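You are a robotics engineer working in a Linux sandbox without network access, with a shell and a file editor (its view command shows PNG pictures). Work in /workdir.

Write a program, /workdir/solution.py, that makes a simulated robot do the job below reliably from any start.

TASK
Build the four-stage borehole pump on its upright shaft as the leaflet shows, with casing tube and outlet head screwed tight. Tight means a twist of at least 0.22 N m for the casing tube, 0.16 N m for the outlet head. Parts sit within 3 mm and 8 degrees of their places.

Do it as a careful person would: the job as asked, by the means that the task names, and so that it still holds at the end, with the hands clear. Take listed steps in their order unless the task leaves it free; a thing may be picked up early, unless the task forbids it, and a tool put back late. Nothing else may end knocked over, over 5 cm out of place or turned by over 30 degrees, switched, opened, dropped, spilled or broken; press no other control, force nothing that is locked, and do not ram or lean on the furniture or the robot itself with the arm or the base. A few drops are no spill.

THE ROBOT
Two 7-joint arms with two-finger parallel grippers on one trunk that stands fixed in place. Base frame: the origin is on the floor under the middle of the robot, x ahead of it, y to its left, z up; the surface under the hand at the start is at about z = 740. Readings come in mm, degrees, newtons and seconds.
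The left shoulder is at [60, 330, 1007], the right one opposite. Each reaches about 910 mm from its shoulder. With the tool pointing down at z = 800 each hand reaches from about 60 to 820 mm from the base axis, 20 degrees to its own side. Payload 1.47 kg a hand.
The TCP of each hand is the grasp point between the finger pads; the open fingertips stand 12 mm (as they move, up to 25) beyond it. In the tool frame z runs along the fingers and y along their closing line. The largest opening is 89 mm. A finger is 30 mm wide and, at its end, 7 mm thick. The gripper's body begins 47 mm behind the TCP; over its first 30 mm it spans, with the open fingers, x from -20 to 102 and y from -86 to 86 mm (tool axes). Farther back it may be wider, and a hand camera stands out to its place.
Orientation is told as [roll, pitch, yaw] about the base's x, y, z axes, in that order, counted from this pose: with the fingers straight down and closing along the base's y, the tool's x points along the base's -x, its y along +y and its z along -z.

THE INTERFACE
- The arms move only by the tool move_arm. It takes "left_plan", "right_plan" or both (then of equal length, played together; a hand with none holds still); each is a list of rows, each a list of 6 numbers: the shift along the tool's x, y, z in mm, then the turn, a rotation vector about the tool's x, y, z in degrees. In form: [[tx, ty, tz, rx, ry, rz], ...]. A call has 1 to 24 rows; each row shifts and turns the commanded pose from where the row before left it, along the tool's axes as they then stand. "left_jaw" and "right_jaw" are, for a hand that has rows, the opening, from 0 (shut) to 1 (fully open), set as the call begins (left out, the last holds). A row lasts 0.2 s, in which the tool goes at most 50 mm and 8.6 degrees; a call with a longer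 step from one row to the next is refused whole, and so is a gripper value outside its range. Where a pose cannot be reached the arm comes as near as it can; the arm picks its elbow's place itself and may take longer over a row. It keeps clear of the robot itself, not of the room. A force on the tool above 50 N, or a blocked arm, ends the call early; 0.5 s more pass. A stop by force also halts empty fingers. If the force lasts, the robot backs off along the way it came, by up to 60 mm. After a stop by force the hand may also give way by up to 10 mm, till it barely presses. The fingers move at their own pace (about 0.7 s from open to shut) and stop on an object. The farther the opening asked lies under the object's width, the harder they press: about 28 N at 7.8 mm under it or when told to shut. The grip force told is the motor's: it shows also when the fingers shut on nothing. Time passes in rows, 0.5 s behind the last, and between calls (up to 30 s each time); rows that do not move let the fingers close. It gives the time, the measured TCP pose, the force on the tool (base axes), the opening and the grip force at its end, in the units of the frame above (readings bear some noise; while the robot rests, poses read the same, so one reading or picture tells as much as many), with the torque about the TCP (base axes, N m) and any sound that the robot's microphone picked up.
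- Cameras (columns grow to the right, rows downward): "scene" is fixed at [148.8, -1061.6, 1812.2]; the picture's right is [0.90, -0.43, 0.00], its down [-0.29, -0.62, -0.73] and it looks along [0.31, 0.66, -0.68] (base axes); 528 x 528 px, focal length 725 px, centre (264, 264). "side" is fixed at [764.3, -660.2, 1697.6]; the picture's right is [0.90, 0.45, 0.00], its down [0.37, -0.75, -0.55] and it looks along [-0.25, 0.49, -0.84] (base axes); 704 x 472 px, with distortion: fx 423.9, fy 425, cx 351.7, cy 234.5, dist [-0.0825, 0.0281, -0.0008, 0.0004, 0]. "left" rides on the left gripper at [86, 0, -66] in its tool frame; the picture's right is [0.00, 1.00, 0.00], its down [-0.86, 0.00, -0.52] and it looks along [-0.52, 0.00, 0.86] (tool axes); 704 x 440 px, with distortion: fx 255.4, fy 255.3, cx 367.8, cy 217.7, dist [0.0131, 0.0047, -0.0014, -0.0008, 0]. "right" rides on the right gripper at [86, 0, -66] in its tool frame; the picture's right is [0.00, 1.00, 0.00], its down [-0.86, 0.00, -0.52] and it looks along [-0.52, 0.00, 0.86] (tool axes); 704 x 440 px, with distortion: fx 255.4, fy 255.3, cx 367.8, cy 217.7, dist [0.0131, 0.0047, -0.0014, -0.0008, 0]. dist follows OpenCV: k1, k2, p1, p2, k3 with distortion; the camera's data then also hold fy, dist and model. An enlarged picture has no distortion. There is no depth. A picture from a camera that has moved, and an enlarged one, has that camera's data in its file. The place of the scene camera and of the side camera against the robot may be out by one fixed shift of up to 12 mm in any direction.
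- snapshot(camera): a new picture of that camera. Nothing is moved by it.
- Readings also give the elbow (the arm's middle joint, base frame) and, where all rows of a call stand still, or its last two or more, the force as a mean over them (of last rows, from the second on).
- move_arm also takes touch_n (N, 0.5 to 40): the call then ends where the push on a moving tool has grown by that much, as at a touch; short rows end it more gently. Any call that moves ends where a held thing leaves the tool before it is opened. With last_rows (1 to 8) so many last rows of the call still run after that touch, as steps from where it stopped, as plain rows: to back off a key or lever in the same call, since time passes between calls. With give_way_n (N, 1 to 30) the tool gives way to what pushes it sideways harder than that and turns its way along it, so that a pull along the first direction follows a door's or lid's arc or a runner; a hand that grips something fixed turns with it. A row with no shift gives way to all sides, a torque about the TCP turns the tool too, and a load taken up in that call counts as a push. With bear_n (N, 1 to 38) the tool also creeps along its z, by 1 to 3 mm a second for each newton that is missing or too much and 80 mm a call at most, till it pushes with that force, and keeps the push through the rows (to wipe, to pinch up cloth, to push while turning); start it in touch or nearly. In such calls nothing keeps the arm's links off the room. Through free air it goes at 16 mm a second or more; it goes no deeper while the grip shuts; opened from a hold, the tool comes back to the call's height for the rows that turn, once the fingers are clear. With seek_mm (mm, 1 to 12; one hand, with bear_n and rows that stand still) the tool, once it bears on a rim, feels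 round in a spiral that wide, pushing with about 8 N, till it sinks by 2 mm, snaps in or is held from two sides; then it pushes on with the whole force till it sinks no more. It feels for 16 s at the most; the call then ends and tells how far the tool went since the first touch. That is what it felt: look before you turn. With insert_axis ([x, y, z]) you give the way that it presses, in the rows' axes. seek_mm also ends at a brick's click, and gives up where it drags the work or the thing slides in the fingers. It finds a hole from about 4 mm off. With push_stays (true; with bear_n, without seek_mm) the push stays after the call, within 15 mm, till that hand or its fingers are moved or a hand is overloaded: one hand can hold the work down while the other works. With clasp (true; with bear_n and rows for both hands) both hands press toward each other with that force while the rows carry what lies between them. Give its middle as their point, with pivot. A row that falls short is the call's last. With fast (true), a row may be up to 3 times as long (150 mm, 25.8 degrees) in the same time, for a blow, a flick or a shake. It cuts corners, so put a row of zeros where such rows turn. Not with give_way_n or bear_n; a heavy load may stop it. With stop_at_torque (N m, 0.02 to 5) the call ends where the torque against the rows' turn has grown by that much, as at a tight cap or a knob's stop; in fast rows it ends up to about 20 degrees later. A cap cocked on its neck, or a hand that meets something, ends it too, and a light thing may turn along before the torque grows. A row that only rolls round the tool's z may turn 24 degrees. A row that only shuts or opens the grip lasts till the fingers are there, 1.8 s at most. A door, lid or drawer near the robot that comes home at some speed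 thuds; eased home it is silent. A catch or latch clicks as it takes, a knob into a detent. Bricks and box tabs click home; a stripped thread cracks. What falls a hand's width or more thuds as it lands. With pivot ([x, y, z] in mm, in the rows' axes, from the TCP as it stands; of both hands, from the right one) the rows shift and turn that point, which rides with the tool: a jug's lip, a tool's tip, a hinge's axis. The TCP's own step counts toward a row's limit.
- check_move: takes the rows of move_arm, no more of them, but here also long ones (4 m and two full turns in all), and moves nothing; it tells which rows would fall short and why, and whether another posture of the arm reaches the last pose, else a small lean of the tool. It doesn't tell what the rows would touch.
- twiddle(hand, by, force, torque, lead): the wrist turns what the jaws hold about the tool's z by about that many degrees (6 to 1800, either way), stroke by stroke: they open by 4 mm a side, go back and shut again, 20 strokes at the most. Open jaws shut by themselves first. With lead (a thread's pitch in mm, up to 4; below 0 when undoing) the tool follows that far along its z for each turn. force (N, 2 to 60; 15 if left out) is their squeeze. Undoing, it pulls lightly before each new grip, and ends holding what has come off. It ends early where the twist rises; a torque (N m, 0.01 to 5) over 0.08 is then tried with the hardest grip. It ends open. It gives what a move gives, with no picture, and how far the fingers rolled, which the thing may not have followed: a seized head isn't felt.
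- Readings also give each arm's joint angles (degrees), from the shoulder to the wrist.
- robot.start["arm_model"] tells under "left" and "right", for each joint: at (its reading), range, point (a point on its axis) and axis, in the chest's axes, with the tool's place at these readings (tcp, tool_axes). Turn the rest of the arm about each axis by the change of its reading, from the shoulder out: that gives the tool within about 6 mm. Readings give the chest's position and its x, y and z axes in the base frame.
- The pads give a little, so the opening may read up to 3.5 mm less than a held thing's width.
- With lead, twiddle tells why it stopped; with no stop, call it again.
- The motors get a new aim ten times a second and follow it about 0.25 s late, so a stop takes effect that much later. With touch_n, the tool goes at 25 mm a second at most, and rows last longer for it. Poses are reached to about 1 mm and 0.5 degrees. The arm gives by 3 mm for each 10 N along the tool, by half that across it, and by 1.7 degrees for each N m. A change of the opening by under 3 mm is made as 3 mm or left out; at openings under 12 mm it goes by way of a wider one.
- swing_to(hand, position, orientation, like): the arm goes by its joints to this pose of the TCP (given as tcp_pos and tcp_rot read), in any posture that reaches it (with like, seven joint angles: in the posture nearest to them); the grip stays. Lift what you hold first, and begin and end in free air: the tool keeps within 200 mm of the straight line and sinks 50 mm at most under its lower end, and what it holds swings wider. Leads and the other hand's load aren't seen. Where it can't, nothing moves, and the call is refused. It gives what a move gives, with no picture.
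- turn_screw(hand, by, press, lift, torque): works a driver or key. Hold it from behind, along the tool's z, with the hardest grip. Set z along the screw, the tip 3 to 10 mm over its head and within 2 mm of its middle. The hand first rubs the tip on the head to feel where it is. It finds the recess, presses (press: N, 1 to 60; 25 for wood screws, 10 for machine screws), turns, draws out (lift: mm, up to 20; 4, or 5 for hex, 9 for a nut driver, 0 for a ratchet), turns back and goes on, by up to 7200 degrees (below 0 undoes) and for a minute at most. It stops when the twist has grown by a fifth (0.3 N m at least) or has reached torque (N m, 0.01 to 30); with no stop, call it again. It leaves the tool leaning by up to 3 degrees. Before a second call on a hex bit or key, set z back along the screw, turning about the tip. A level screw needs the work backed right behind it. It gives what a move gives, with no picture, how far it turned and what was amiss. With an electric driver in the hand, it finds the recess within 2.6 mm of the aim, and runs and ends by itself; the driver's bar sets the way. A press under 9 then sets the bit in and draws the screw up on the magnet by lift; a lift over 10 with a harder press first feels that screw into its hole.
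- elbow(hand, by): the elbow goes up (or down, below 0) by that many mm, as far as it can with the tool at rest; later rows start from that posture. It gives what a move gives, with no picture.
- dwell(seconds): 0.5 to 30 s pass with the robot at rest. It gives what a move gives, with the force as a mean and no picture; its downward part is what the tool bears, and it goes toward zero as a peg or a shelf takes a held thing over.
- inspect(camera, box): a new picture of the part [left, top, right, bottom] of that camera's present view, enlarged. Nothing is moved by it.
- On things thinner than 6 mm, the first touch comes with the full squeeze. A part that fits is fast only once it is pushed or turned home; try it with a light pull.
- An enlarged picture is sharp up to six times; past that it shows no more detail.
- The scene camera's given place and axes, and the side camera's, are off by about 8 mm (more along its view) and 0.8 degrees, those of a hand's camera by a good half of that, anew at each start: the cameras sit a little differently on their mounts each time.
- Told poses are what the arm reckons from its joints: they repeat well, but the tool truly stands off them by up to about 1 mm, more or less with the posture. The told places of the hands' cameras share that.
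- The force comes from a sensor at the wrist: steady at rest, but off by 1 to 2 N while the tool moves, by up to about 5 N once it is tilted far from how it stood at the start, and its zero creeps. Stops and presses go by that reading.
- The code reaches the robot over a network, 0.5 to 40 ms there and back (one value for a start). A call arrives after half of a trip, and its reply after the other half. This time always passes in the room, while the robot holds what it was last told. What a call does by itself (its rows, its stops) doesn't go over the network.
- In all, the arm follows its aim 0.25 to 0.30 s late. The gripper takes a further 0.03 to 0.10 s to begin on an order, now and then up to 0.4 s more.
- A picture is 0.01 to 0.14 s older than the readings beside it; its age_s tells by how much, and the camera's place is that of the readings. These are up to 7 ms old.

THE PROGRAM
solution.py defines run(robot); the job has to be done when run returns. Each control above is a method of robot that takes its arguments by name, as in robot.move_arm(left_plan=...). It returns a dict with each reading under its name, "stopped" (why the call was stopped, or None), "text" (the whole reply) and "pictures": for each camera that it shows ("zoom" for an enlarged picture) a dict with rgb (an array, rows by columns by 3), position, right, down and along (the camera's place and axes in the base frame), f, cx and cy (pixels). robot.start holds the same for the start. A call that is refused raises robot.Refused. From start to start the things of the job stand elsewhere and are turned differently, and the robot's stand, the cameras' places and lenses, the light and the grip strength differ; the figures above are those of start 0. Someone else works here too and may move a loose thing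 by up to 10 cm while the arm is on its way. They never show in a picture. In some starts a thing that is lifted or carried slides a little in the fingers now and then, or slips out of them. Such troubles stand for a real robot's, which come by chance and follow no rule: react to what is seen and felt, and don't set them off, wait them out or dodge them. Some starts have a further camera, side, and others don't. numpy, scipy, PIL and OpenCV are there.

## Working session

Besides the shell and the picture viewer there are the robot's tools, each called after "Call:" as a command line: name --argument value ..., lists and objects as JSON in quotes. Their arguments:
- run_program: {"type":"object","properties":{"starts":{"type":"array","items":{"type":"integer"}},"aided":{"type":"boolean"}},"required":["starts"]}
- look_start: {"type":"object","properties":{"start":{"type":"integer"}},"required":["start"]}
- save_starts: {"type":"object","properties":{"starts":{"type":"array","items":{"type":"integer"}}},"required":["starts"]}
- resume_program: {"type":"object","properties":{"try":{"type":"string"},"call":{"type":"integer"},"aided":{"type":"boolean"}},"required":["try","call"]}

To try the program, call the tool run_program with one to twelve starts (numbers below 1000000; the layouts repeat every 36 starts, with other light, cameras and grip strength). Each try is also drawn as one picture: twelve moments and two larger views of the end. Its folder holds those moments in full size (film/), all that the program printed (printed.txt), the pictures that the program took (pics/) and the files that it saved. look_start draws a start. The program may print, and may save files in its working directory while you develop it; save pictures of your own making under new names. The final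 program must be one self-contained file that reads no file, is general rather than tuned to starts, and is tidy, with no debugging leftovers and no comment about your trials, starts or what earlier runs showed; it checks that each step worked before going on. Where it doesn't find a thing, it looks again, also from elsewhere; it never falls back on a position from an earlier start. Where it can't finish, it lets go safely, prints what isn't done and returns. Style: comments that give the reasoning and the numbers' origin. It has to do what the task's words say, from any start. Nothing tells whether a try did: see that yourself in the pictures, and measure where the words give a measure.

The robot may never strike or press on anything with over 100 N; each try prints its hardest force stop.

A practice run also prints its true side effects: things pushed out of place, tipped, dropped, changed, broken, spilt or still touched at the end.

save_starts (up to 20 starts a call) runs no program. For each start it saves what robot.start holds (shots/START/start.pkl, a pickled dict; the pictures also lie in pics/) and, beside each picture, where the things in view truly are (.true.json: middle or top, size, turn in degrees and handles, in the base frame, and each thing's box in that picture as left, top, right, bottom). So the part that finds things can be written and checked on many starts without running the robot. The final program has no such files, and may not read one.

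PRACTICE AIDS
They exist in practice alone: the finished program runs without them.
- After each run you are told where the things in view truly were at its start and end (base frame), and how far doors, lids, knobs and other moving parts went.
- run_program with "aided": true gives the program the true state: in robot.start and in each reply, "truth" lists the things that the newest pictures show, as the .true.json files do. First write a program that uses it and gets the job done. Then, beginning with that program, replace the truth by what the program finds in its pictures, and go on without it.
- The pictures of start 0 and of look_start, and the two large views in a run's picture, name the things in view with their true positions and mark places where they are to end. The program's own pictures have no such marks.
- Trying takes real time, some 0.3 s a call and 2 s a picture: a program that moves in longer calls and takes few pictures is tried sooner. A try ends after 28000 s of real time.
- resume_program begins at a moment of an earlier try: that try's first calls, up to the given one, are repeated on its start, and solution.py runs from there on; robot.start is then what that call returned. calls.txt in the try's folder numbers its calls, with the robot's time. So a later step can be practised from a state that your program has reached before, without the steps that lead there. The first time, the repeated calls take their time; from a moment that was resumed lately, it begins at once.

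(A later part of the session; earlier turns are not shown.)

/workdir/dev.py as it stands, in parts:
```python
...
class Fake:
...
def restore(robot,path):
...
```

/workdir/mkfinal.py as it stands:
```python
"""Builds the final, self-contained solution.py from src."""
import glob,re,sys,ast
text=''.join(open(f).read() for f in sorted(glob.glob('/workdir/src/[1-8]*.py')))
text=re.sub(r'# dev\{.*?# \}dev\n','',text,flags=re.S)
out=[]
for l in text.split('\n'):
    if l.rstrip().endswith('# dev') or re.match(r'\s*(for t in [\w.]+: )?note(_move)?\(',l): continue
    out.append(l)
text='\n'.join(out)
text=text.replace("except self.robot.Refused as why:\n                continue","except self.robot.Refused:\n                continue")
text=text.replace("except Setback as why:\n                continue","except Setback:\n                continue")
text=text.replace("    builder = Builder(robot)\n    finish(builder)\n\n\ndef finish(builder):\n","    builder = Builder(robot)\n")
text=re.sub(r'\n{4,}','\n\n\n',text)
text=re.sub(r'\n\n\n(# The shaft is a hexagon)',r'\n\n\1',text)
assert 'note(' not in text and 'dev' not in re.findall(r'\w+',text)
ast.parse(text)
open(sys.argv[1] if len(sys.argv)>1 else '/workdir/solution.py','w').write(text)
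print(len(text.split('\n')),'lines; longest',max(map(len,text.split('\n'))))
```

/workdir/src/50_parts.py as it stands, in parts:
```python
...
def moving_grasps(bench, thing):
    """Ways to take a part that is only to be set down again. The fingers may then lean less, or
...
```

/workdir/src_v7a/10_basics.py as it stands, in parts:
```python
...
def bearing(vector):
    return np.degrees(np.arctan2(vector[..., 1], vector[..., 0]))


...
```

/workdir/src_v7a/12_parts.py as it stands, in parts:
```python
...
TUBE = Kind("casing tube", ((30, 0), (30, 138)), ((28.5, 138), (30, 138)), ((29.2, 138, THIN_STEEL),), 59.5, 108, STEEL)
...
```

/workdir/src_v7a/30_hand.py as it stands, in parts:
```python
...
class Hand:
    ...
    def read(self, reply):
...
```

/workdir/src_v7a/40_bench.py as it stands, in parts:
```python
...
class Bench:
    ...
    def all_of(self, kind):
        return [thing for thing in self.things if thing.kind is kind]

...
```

Call:
resume_program --try "067_start34" --call 354

```text
start 34: the program ran to its end; ended at 1155 s after 159 calls; force stops 0; side effects: none; picture: runs/068_start34/film.png
truly, at the start (base frame, mm): strainer ring middle [667.0, 279.0, 753.0], turned -9.0 degrees; thrust spacer middle [781.0, 123.0, 746.0], turned 36.0 degrees; stage cup middle [419.0, 117.0, 748.0], turned -162.0 degrees; stage impeller middle [666.0, 78.0, 750.0], turned -108.0 degrees; stage diffuser middle [712.0, -140.0, 746.0], turned 84.0 degrees; stage cup middle [521.0, 295.0, 748.0], turned 106.0 degrees; stage impeller middle [398.0, -242.0, 750.0], turned -74.0 degrees; stage diffuser middle [754.0, -267.0, 746.0], turned -18.0 degrees; stage cup middle [525.0, 75.0, 748.0], turned 125.0 degrees; stage impeller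 middle [461.0, -308.0, 750.0], turned -80.0 degrees; stage diffuser middle [567.0, -293.0, 746.0], turned 82.0 degrees; stage cup middle [787.0, 40.0, 748.0], turned 75.0 degrees; stage impeller middle [733.0, -384.0, 750.0], turned 148.0 degrees; stage diffuser middle [430.0, -114.0, 746.0], turned 105.0 degrees; bearing sleeve middle [679.0, -212.0, 745.0], turned -171.0 degrees; bearing spider middle [827.0, 288.0, 749.0], turned 171.0 degrees
truly, at the end (base frame, mm): strainer ring middle [615.0, -60.0, 775.0], turned -39.0 degrees; thrust spacer middle [615.0, -59.0, 794.0], turned 26.0 degrees; stage cup middle [615.0, -61.0, 871.0], turned 179.0 degrees; stage impeller middle [615.0, -60.0, 833.0], turned -149.0 degrees; stage diffuser middle [615.0, -60.0, 860.0], turned 94.0 degrees; stage cup middle [615.0, -60.0, 805.0], turned 97.0 degrees; stage impeller middle [615.0, -61.0, 877.0], turned -30.0 degrees; stage diffuser middle [615.0, -60.0, 838.0], turned 2.0 degrees; stage cup middle [615.0, -60.0, 849.0], turned 116.0 degrees; stage impeller middle [615.0, -60.0, 811.0], turned -30.0 degrees; stage diffuser middle [615.0, -60.0, 816.0], turned 112.0 degrees; stage cup middle [615.0, -60.0, 827.0], turned 45.0 degrees; stage impeller middle [615.0, -60.0, 855.0], turned -149.0 degrees; stage diffuser middle [615.0, -60.0, 881.0], turned 115.0 degrees; bearing sleeve middle [615.0, -61.0, 893.0], turned -150.0 degrees; bearing spider middle [615.0, -61.0, 894.0], turned 131.0 degrees
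The head finds no thread, so the tube is upside down
The pump is built; casing tube and outlet head are tight.
```

```bash
cd /workdir; grep -v "^  rows\|^  swing\|picture" runs/068_start34/log.txt | cut -c1-220
```

```text
CHECKPOINT 18fi 354
TAKE casing tube [851.14, -463.29, 740.0] [0.32, 0.95, 0.0] right heading 251.15 lean -11.27 76 18.92 slant [-0.34, 0.12, 1.0]
  turned by -0.06
  located [-0.37, -0.15, 0.0] 0.71 True
  turned by -0.04
  located [-0.54, -0.4, 0.0] 0.64 True
  shut 59.3
SET DOWN casing tube 10.55 [520.0, -280.0, 740.0] 75.0 [0.0, -0.0, 1.0]
  stood [0.13, -0.41, 1.01]
TAKE casing tube [520.13, -280.41, 740.0] [0.0, 0.0, 1.0] left heading 262.5 lean 44.0 75.5 0.28 slant [0.0, 0.0, 1.0]
  located [-2.22, -1.63, 0.0] 0.95 True
  located [0.3, 0.25, 0.0] 0.67 True
  shut 59.5
  carry 10.0 1.05
  held [-1.98, -0.59, 0.0] 0.72
  rim [0.89, 0.2, 0.0] 0.79
  axis left [-0.15, -1.43, 0.0] -30.0 0.76
  down True 0.77 [-1.36, -0.78, 52.37]
PUT casing tube 51.6 0.77
  placed [-1.22, 0.48, 0.0] 0.94
CHECKPOINT 19ti 386
  twiddle right 390 627.7 720.0 tcp [615.5, -59.8, 916.5] err [0.92, 1.19, -1.1] j [20, 32, 7, 82, -4, 67, 3] F [-0.6, 0.5, -0.1] w 74.9  
  twiddle right 391 662.5 353.0 tcp [615.3, -59.9, 915.5] err [-0.2, -0.1, -1.0] j [19, 32, 10, 82, -5, 67, -3] F [-0.7, 0.4, -0.1] w 73.9 the twist at the wrist rose to the torque asked for 
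  EVENT 662.5 [615.3, -59.9, 915.5] the twist at the wrist rose to the torque asked for []
SCREWED casing tube 1073.0 the twist at the wrist rose to the torque asked for
CHECKPOINT 19fi 393
TAKE outlet head [627.25, -427.61, 740.0] [0.0, 0.0, 1.0] right heading 60.0 lean 44.0 58 1.61 slant [0.0, 0.0, 1.0]
  faces 0.85 0.53
  located [-0.22, 0.0, 0.0] 0.85 True
  located [-0.2, -0.15, 0.0] 0.78 True
  shut 41.5
  carry 10.0 1.26
  held [0.74, 0.05, 0.0] 0.74
  axis right [0.79, 0.69, 0.0] -30.0 0.65
  down True -3.66 [0.59, 0.24, 174.94]
  held [-0.1, 0.05, 0.0] 0.76
PUT outlet head 178.6 -3.66
REJECT 1 the head finds no thread, so the tube is upside down
SET DOWN outlet head 29.09 [620.0, -240.0, 740.0] 205.3 [0.0, 0.0, 1.0]
  stood [1.1, -0.75, 0.27]
CHECKPOINT 19ta 413
  twiddle right 418 769.5 -720.0 tcp [615.3, -59.4, 917.2] err [0.45, 1.36, 3.9] j [22, 32, 6, 82, -3, 67, 3] F [-0.4, 0.2, -0.4] w 75.1  
  twiddle right 419 805.1 -530.0 tcp [616.8, -59.1, 923.4] err [1.5, 0.3, 6.2] j [1, 37, 36, 80, -22, 71, -157] F [-0.5, 0.1, -3.1] w 59.5 it has come off its thread and is still held 
  EVENT 805.1 [616.8, -59.1, 923.4] it has come off its thread and is still held []
SCREWED casing tube 1250.0 it has come off its thread and is still held
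  shut 59.3
SET DOWN casing tube 31.34 [620.0, 160.0, 740.0] 205.0 [0.0, -0.0, -1.0]
  stood [0.53, 0.17, -1.51]
CHECKPOINT 18fi 433
TAKE casing tube [620.53, 160.17, 740.0] [-0.0, -0.0, -1.0] right heading -15.0 lean 68.0 76 6.16 slant [0.0, 0.0, 1.0]
  located [0.59, 0.15, 0.0] 0.97 True
  located [-0.64, 0.05, 0.0] 0.96 True
  shut 59.5
SET DOWN casing tube 4.68 [620.0, 160.0, 740.0] 75.0 [-0.26, 0.97, 0.0]
  stood [0.74, -0.16, -0.32]
TAKE casing tube [620.74, 159.84, 740.0] [-0.26, 0.97, 0.0] left heading -74.81 lean 30.0 76 4.02 slant [0.0, 0.0, 1.0]
  turned by -0.06
  located [-5.04, -2.59, 0.0] 0.52 True
  turned by -0.71
  located [-2.67, -0.25, 0.0] 0.44 True
  shut 59.3
SET DOWN casing tube 3.25 [660.0, 280.0, 740.0] 75.0 [-0.0, 0.0, 1.0]
  stood [0.75, -0.01, -0.56]
TAKE casing tube [660.75, 279.99, 740.0] [0.0, 0.0, 1.0] left heading -52.5 lean 44.0 75.5 1.07 slant [0.0, 0.0, 1.0]
  located [-1.7, -1.19, 0.0] 0.95 True
  located [0.0, -0.25, 0.0] 0.71 True
  shut 59.3
  carry -30.0 0.85
  held [-2.27, -1.19, 0.0] 0.66
  rim [1.33, -0.25, 0.0] 0.82
  axis left [-1.48, -0.89, 0.0] -30.0 0.74
  down True 0.74 [-0.15, -0.12, 52.34]
PUT casing tube 51.6 0.74
  placed [0.04, 0.48, 0.0] 0.95
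CHECKPOINT 19ti 478
  twiddle right 482 1001.2 720.0 tcp [615.3, -59.9, 915.8] err [0.95, 1.16, -1.8] j [20, 32, 7, 82, -4, 67, 3] F [-0.4, 0.4, -0.1] w 74.4  
  twiddle right 483 1028.1 300.0 tcp [615.1, -60.7, 914.7] err [-0.2, -0.8, -1.1] j [34, 31, -10, 83, 6, 66, 109] F [-0.5, 0.2, 0.2] w 74.9 the twist at the wrist rose to the torque asked for 
  EVENT 1028.1 [615.1, -60.7, 914.7] the twist at the wrist rose to the torque asked for []
SCREWED casing tube 1020.0 the twist at the wrist rose to the torque asked for
CHECKPOINT 19fi 485
TAKE outlet head [621.1, -240.75, 740.0] [0.0, 0.0, 1.0] left heading 0.0 lean 44.0 58 0.86 slant [0.0, 0.0, 1.0]
  faces 0.86 0.53
  located [-1.33, -1.19, 0.0] 0.86 True
  located [0.15, -0.05, 0.0] 0.77 True
  shut 41.5
  carry 10.0 0.68
  held [-0.35, -1.19, 0.0] 0.74
  axis left [-0.59, -0.3, 0.0] -30.0 0.63
  down True 0.4 [0.19, 0.04, 179.0]
PUT outlet head 178.6 0.4
  placed [0.04, 0.15, -1.0] 0.78
CHECKPOINT 20ti 503
  twiddle right 507 1113.1 720.0 tcp [615.0, -59.9, 967.7] err [0.84, 1.26, -1.9] j [21, 30, 7, 76, -4, 74, 3] F [-0.3, 0.2, -0.2] w 63.1  
  twiddle right 508 1148.6 343.0 tcp [615.2, -59.7, 966.4] err [0.2, 0.2, -1.3] j [19, 30, 9, 76, -4, 74, -2] F [-0.5, 0.2, -0.1] w 63.1 the twist at the wrist rose to the torque asked for 
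  EVENT 1148.6 [615.2, -59.7, 966.4] the twist at the wrist rose to the torque asked for []
SCREWED outlet head 1063.0 the twist at the wrist rose to the torque asked for
```

View /workdir/runs/068_start34/film.png

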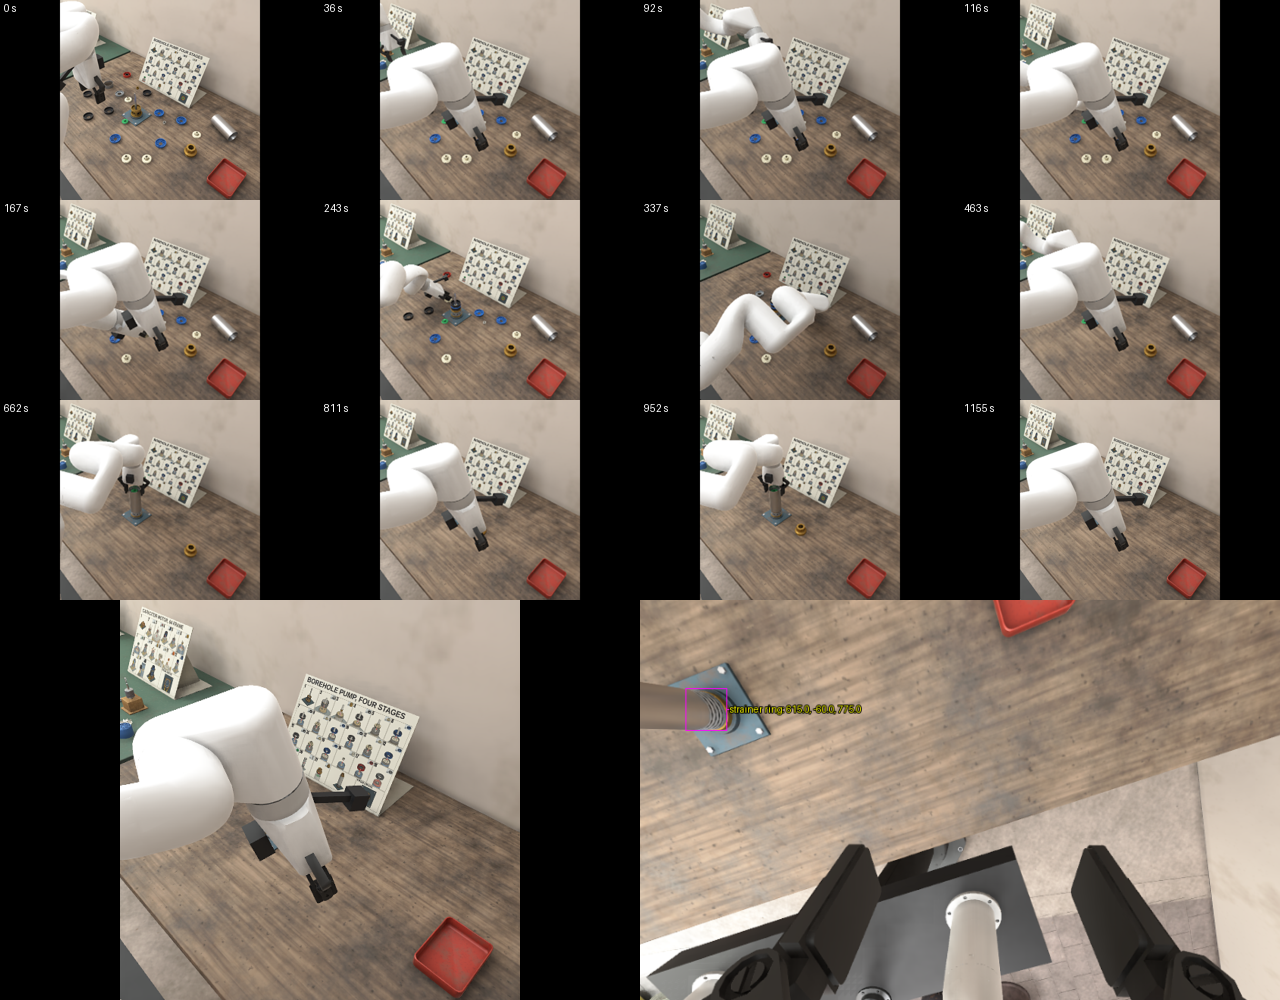

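```bash
cd /workdir; nproc; ls -d runs/*/ck_18fi_* | awk -F/ '{print $2}' | uniq | tail -40 | tr '\n' ' '; cat > t18.py <<'EOF'
exec(open("dev.py").read())
import sys
from multiprocessing import Pool
ds={}
for f in sorted(glob.glob('runs/*/ck_18fi_*')):
    d=f.split('/')[1]
    if int(d[:3])>=56: ds[int(d.split('start')[1])%36]=d
def job(n):
    try:
        b=restore(Fake(n),f'runs/{ds[n]}/ck_18fi_*.pkl');B=b.bench
        t=B.all_of(TUBE)[0];t0=time.time()
        gs=sorted(moving_grasps(B,t),key=lambda g:g.cost)
        g=gs[0];flat=[x.cost for x in gs if np.linalg.norm(x.slant)<1.001]
        return n,t.foot,round(bearing(t.axis)),round(g.cost,1),round(np.degrees(np.arccos(1/np.linalg.norm(g.slant)))),np.round(flat[:1],1),round(time.time()-t0,1)
    except Exception as e: return n,repr(e)
with Pool(4) as p:
    for r in p.imap(job,sorted(ds)): print(*r)
EOF
OMP_NUM_THREADS=1 python t18.py
```

```text
2
045_start2 045_start4 045_start9 049_start12 051_start10 051_start5 051_start6 051_start8 053_start3 053_start7 054_start8 058_start0 058_start11 058_start12 058_start14 058_start16 058_start18 058_start19 059_start0 059_start17 060_start53 062_start37 062_start38 062_start40 062_start45 062_start46 063_start39 063_start43 063_start44 063_start51 063_start53 063_start85 064_start20 064_start21 064_start22 064_start23 064_start24 064_start25 067_start34 068_start34 0 [ 550.47 -446.59  740.  ] 55 15.8 0 [15.8] 20.0
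1 [ 561.19 -280.43  740.  ] 0 0.7 0 [0.7] 1.6
2 [ 611.07 -304.01  740.  ] 135 21.1 0 [21.1] 20.8
3 [ 584.57 -291.92  740.  ] 47 12.3 14 [13.5] 27.1
4 [ 635.51 -382.89  740.  ] 66 5.2 0 [5.2] 18.9
7 [ 592.11 -323.23  740.  ] 32 7.5 0 [7.5] 19.9
8 [ 349.45 -265.28  740.  ] -2 9.2 0 [9.2] 34.1
9 [ 728.32 -251.95  740.  ] 1 19.8 14 [34.6] 16.4
10 [ 601.62 -420.76  740.  ] 51 7.0 0 [7.] 18.5
11 [441.36 -92.34 740.  ] 119 5.9 0 [5.9] 31.6
12 [ 710.06 -341.83  740.  ] 137 7.5 14 [8.3] 17.6
13 [ 740.61 -443.11  740.  ] 63 6.2 0 [6.2] 21.0
14 [ 351.58 -334.15  740.  ] 107 10.7 0 [10.7] 26.8
15 [ 736.39 -520.05  740.  ] 12 9.5 14 [17.3] 19.6
16 [ 598.83 -310.1   740.  ] 81 5.2 0 [5.2] 21.8
17 [ 568.51 -316.26  740.  ] 0 1.5 0 [1.5] 1.4
18 [ 622.75 -525.93  740.  ] 34 9.1 0 [9.1] 18.5
19 [ 463.06 -483.44  740.  ] 13 11.3 0 [11.3] 19.1
20 [ 549.63 -538.4   740.  ] 133 7.4 0 [7.4] 17.9
21 [ 508.26 -513.74  740.  ] 1 8.6 0 [8.6] 18.7
22 [ 845.33 -254.11  740.  ] -10 12.6 0 [12.6] 7.8
23 [ 805.13 -414.96  740.  ] 56 9.8 14 [14.7] 16.6
24 [ 758.53 -522.83  740.  ] 12 12.9 14 [16.4] 17.0
25 [ 703.67 -271.53  740.  ] 0 0.8 0 [0.8] 1.5
34 [ 851.14 -463.29  740.  ] 71 18.9 20 [] 12.3
```

```bash
cd /workdir; python mkfinal.py; awk '{ if (length>120) print FILENAME": "FNR": "length }' solution.py; wc solution.py; python -m pyflakes solution.py 2>&1 | head; grep -n "note(\|checkpoint\|# dev\|open(" solution.py; diff final_v6.py solution.py
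```

```text
1830 lines; longest 120
 1829 12667 96601 solution.py
python3.13: No module named pyflakes
585c585,588
<         if 0.2 * small < len(points) / large < 3 * large and (foot[0] > BENCH_FRONT or abs(foot[1]) < STAND_WIDTH / 2):
---
>         # The leaflet's white margin spills over its foot on the map.
>         free = Room([], room.leaflet).gaps(foot, 0.7 * small) > 0
>         supported = foot[0] > BENCH_FRONT or abs(foot[1]) < STAND_WIDTH / 2
>         if free and supported and 0.2 * small < len(points) / large < 3 * large:
678c681
< FINGER_HALF_WIDTH = 15.0
---
> FINGER_HALF_WIDTH, FINGER_THICKNESS = 15.0, 7.0       # from the task
1252a1256
>     slant: np.ndarray = field(default_factory=UP.copy)    # the hand's way down to it, backwards, per mm of height
1259c1263
< def judge_poses(bench, room, hand, thing, offsets, tools, opening):
---
> def judge_poses(bench, room, hand, thing, offsets, tools, opening, slants=UP):
1262c1266,1267
<     raised, also = hand.chain.solve(at_height(thing.foot, BENCH + bench.top() + HEADROOM) + offsets, tools, joints)
---
>     above = at_height(thing.foot, BENCH) + (bench.top() + HEADROOM) * slants + offsets
>     raised, also = hand.chain.solve(above, tools, joints)
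1306c1311,1319
<     headings = bearing(thing.axis) + np.array([0, 180]) if thing.lies() else np.arange(-180.0, 180, 15)
---
>     ways = np.arange(-180.0, 180, 15), [0]
>     if thing.lies():
>         # Tilted round the part's axis, the hand reaches up to 150 mm farther, or keeps off something tall.
>         ways = bearing(thing.axis) + np.array([0, 180]), [0, -14, 14, -20, 20, -26, 26, -32, 32, -38, 38]
>     headings, tilts = (values.ravel() for values in np.meshgrid(*ways))
>     tilting = turn(np.outer(tilts, thing.axis))
>     slants = tilting[:, :, 2] / tilting[:, 2:, 2]
>     tips = np.array([[x * FINGER_HALF_WIDTH, y * (opening / 2 + FINGER_THICKNESS), finger_reach(opening)]
>                      for x in (1, -1) for y in (1, -1) for opening in (width, width + 16)])
1310c1323,1324
<         tools, upward = attitude(headings, np.full(len(headings), hold.lean)), UP @ attitude(0, hold.end_lean)
---
>         tools = tilting @ attitude(headings, np.full(len(headings), hold.lean))
>         upward = UP @ attitude(0, hold.end_lean)
1315c1329,1333
<         costs, joints = judge_poses(bench, room, hand, thing, offsets, tools, width + 16)
---
>         # A tilted hand stays back, as far as the pads allow, so that the lower finger clears the bench.
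>         back = np.maximum(2 - offsets[:, 2] - (tools[:, 2] @ tips.T).min(1), 0) / -tools[:, 2, 2] * (tilts != 0)
>         offsets -= back[:, None] * tools[:, :, 2]
>         costs, joints = judge_poses(bench, room, hand, thing, offsets, tools, width + 16, slants)
>         costs += np.abs(tilts) / 3 + np.abs(back) + OUT_OF_REACH * (np.abs(back) > hold.pad[1] / 2)
1326c1344
<             grasps.append(Grasp(cost, thing, hand, tools[i], offsets[i], width + 16, joints[i], grip))
---
>             grasps.append(Grasp(cost, thing, hand, tools[i], offsets[i], width + 16, joints[i], grip, slants[i]))
1375c1393
<     above = at_height(foot, BENCH + height) + grasp.offset
---
>     above = at_height(foot, BENCH) + height * grasp.slant + grasp.offset
1395c1413
<     hand.go(thing.foot + grasp.offset + LOW_FLIGHT * UP, within=4, opening=grasp.opening)
---
>     hand.go(thing.foot + grasp.offset + LOW_FLIGHT * grasp.slant, within=4, opening=grasp.opening)
1455c1473
<         # It should come to lie in the open, and not nearer to an edge.
---
>         # It should come to lie in the open, not nearer to an edge, and well within the arm's reach.
1456a1475
>         costs += np.maximum(np.linalg.norm(goals - hand.chain.shoulder, axis=1) - 750, 0)
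```

```bash
cd /workdir; cp solution.py final_v7.py; rm -rf src_v7a; cp -r src src_v7
```

```text
(no output)
```

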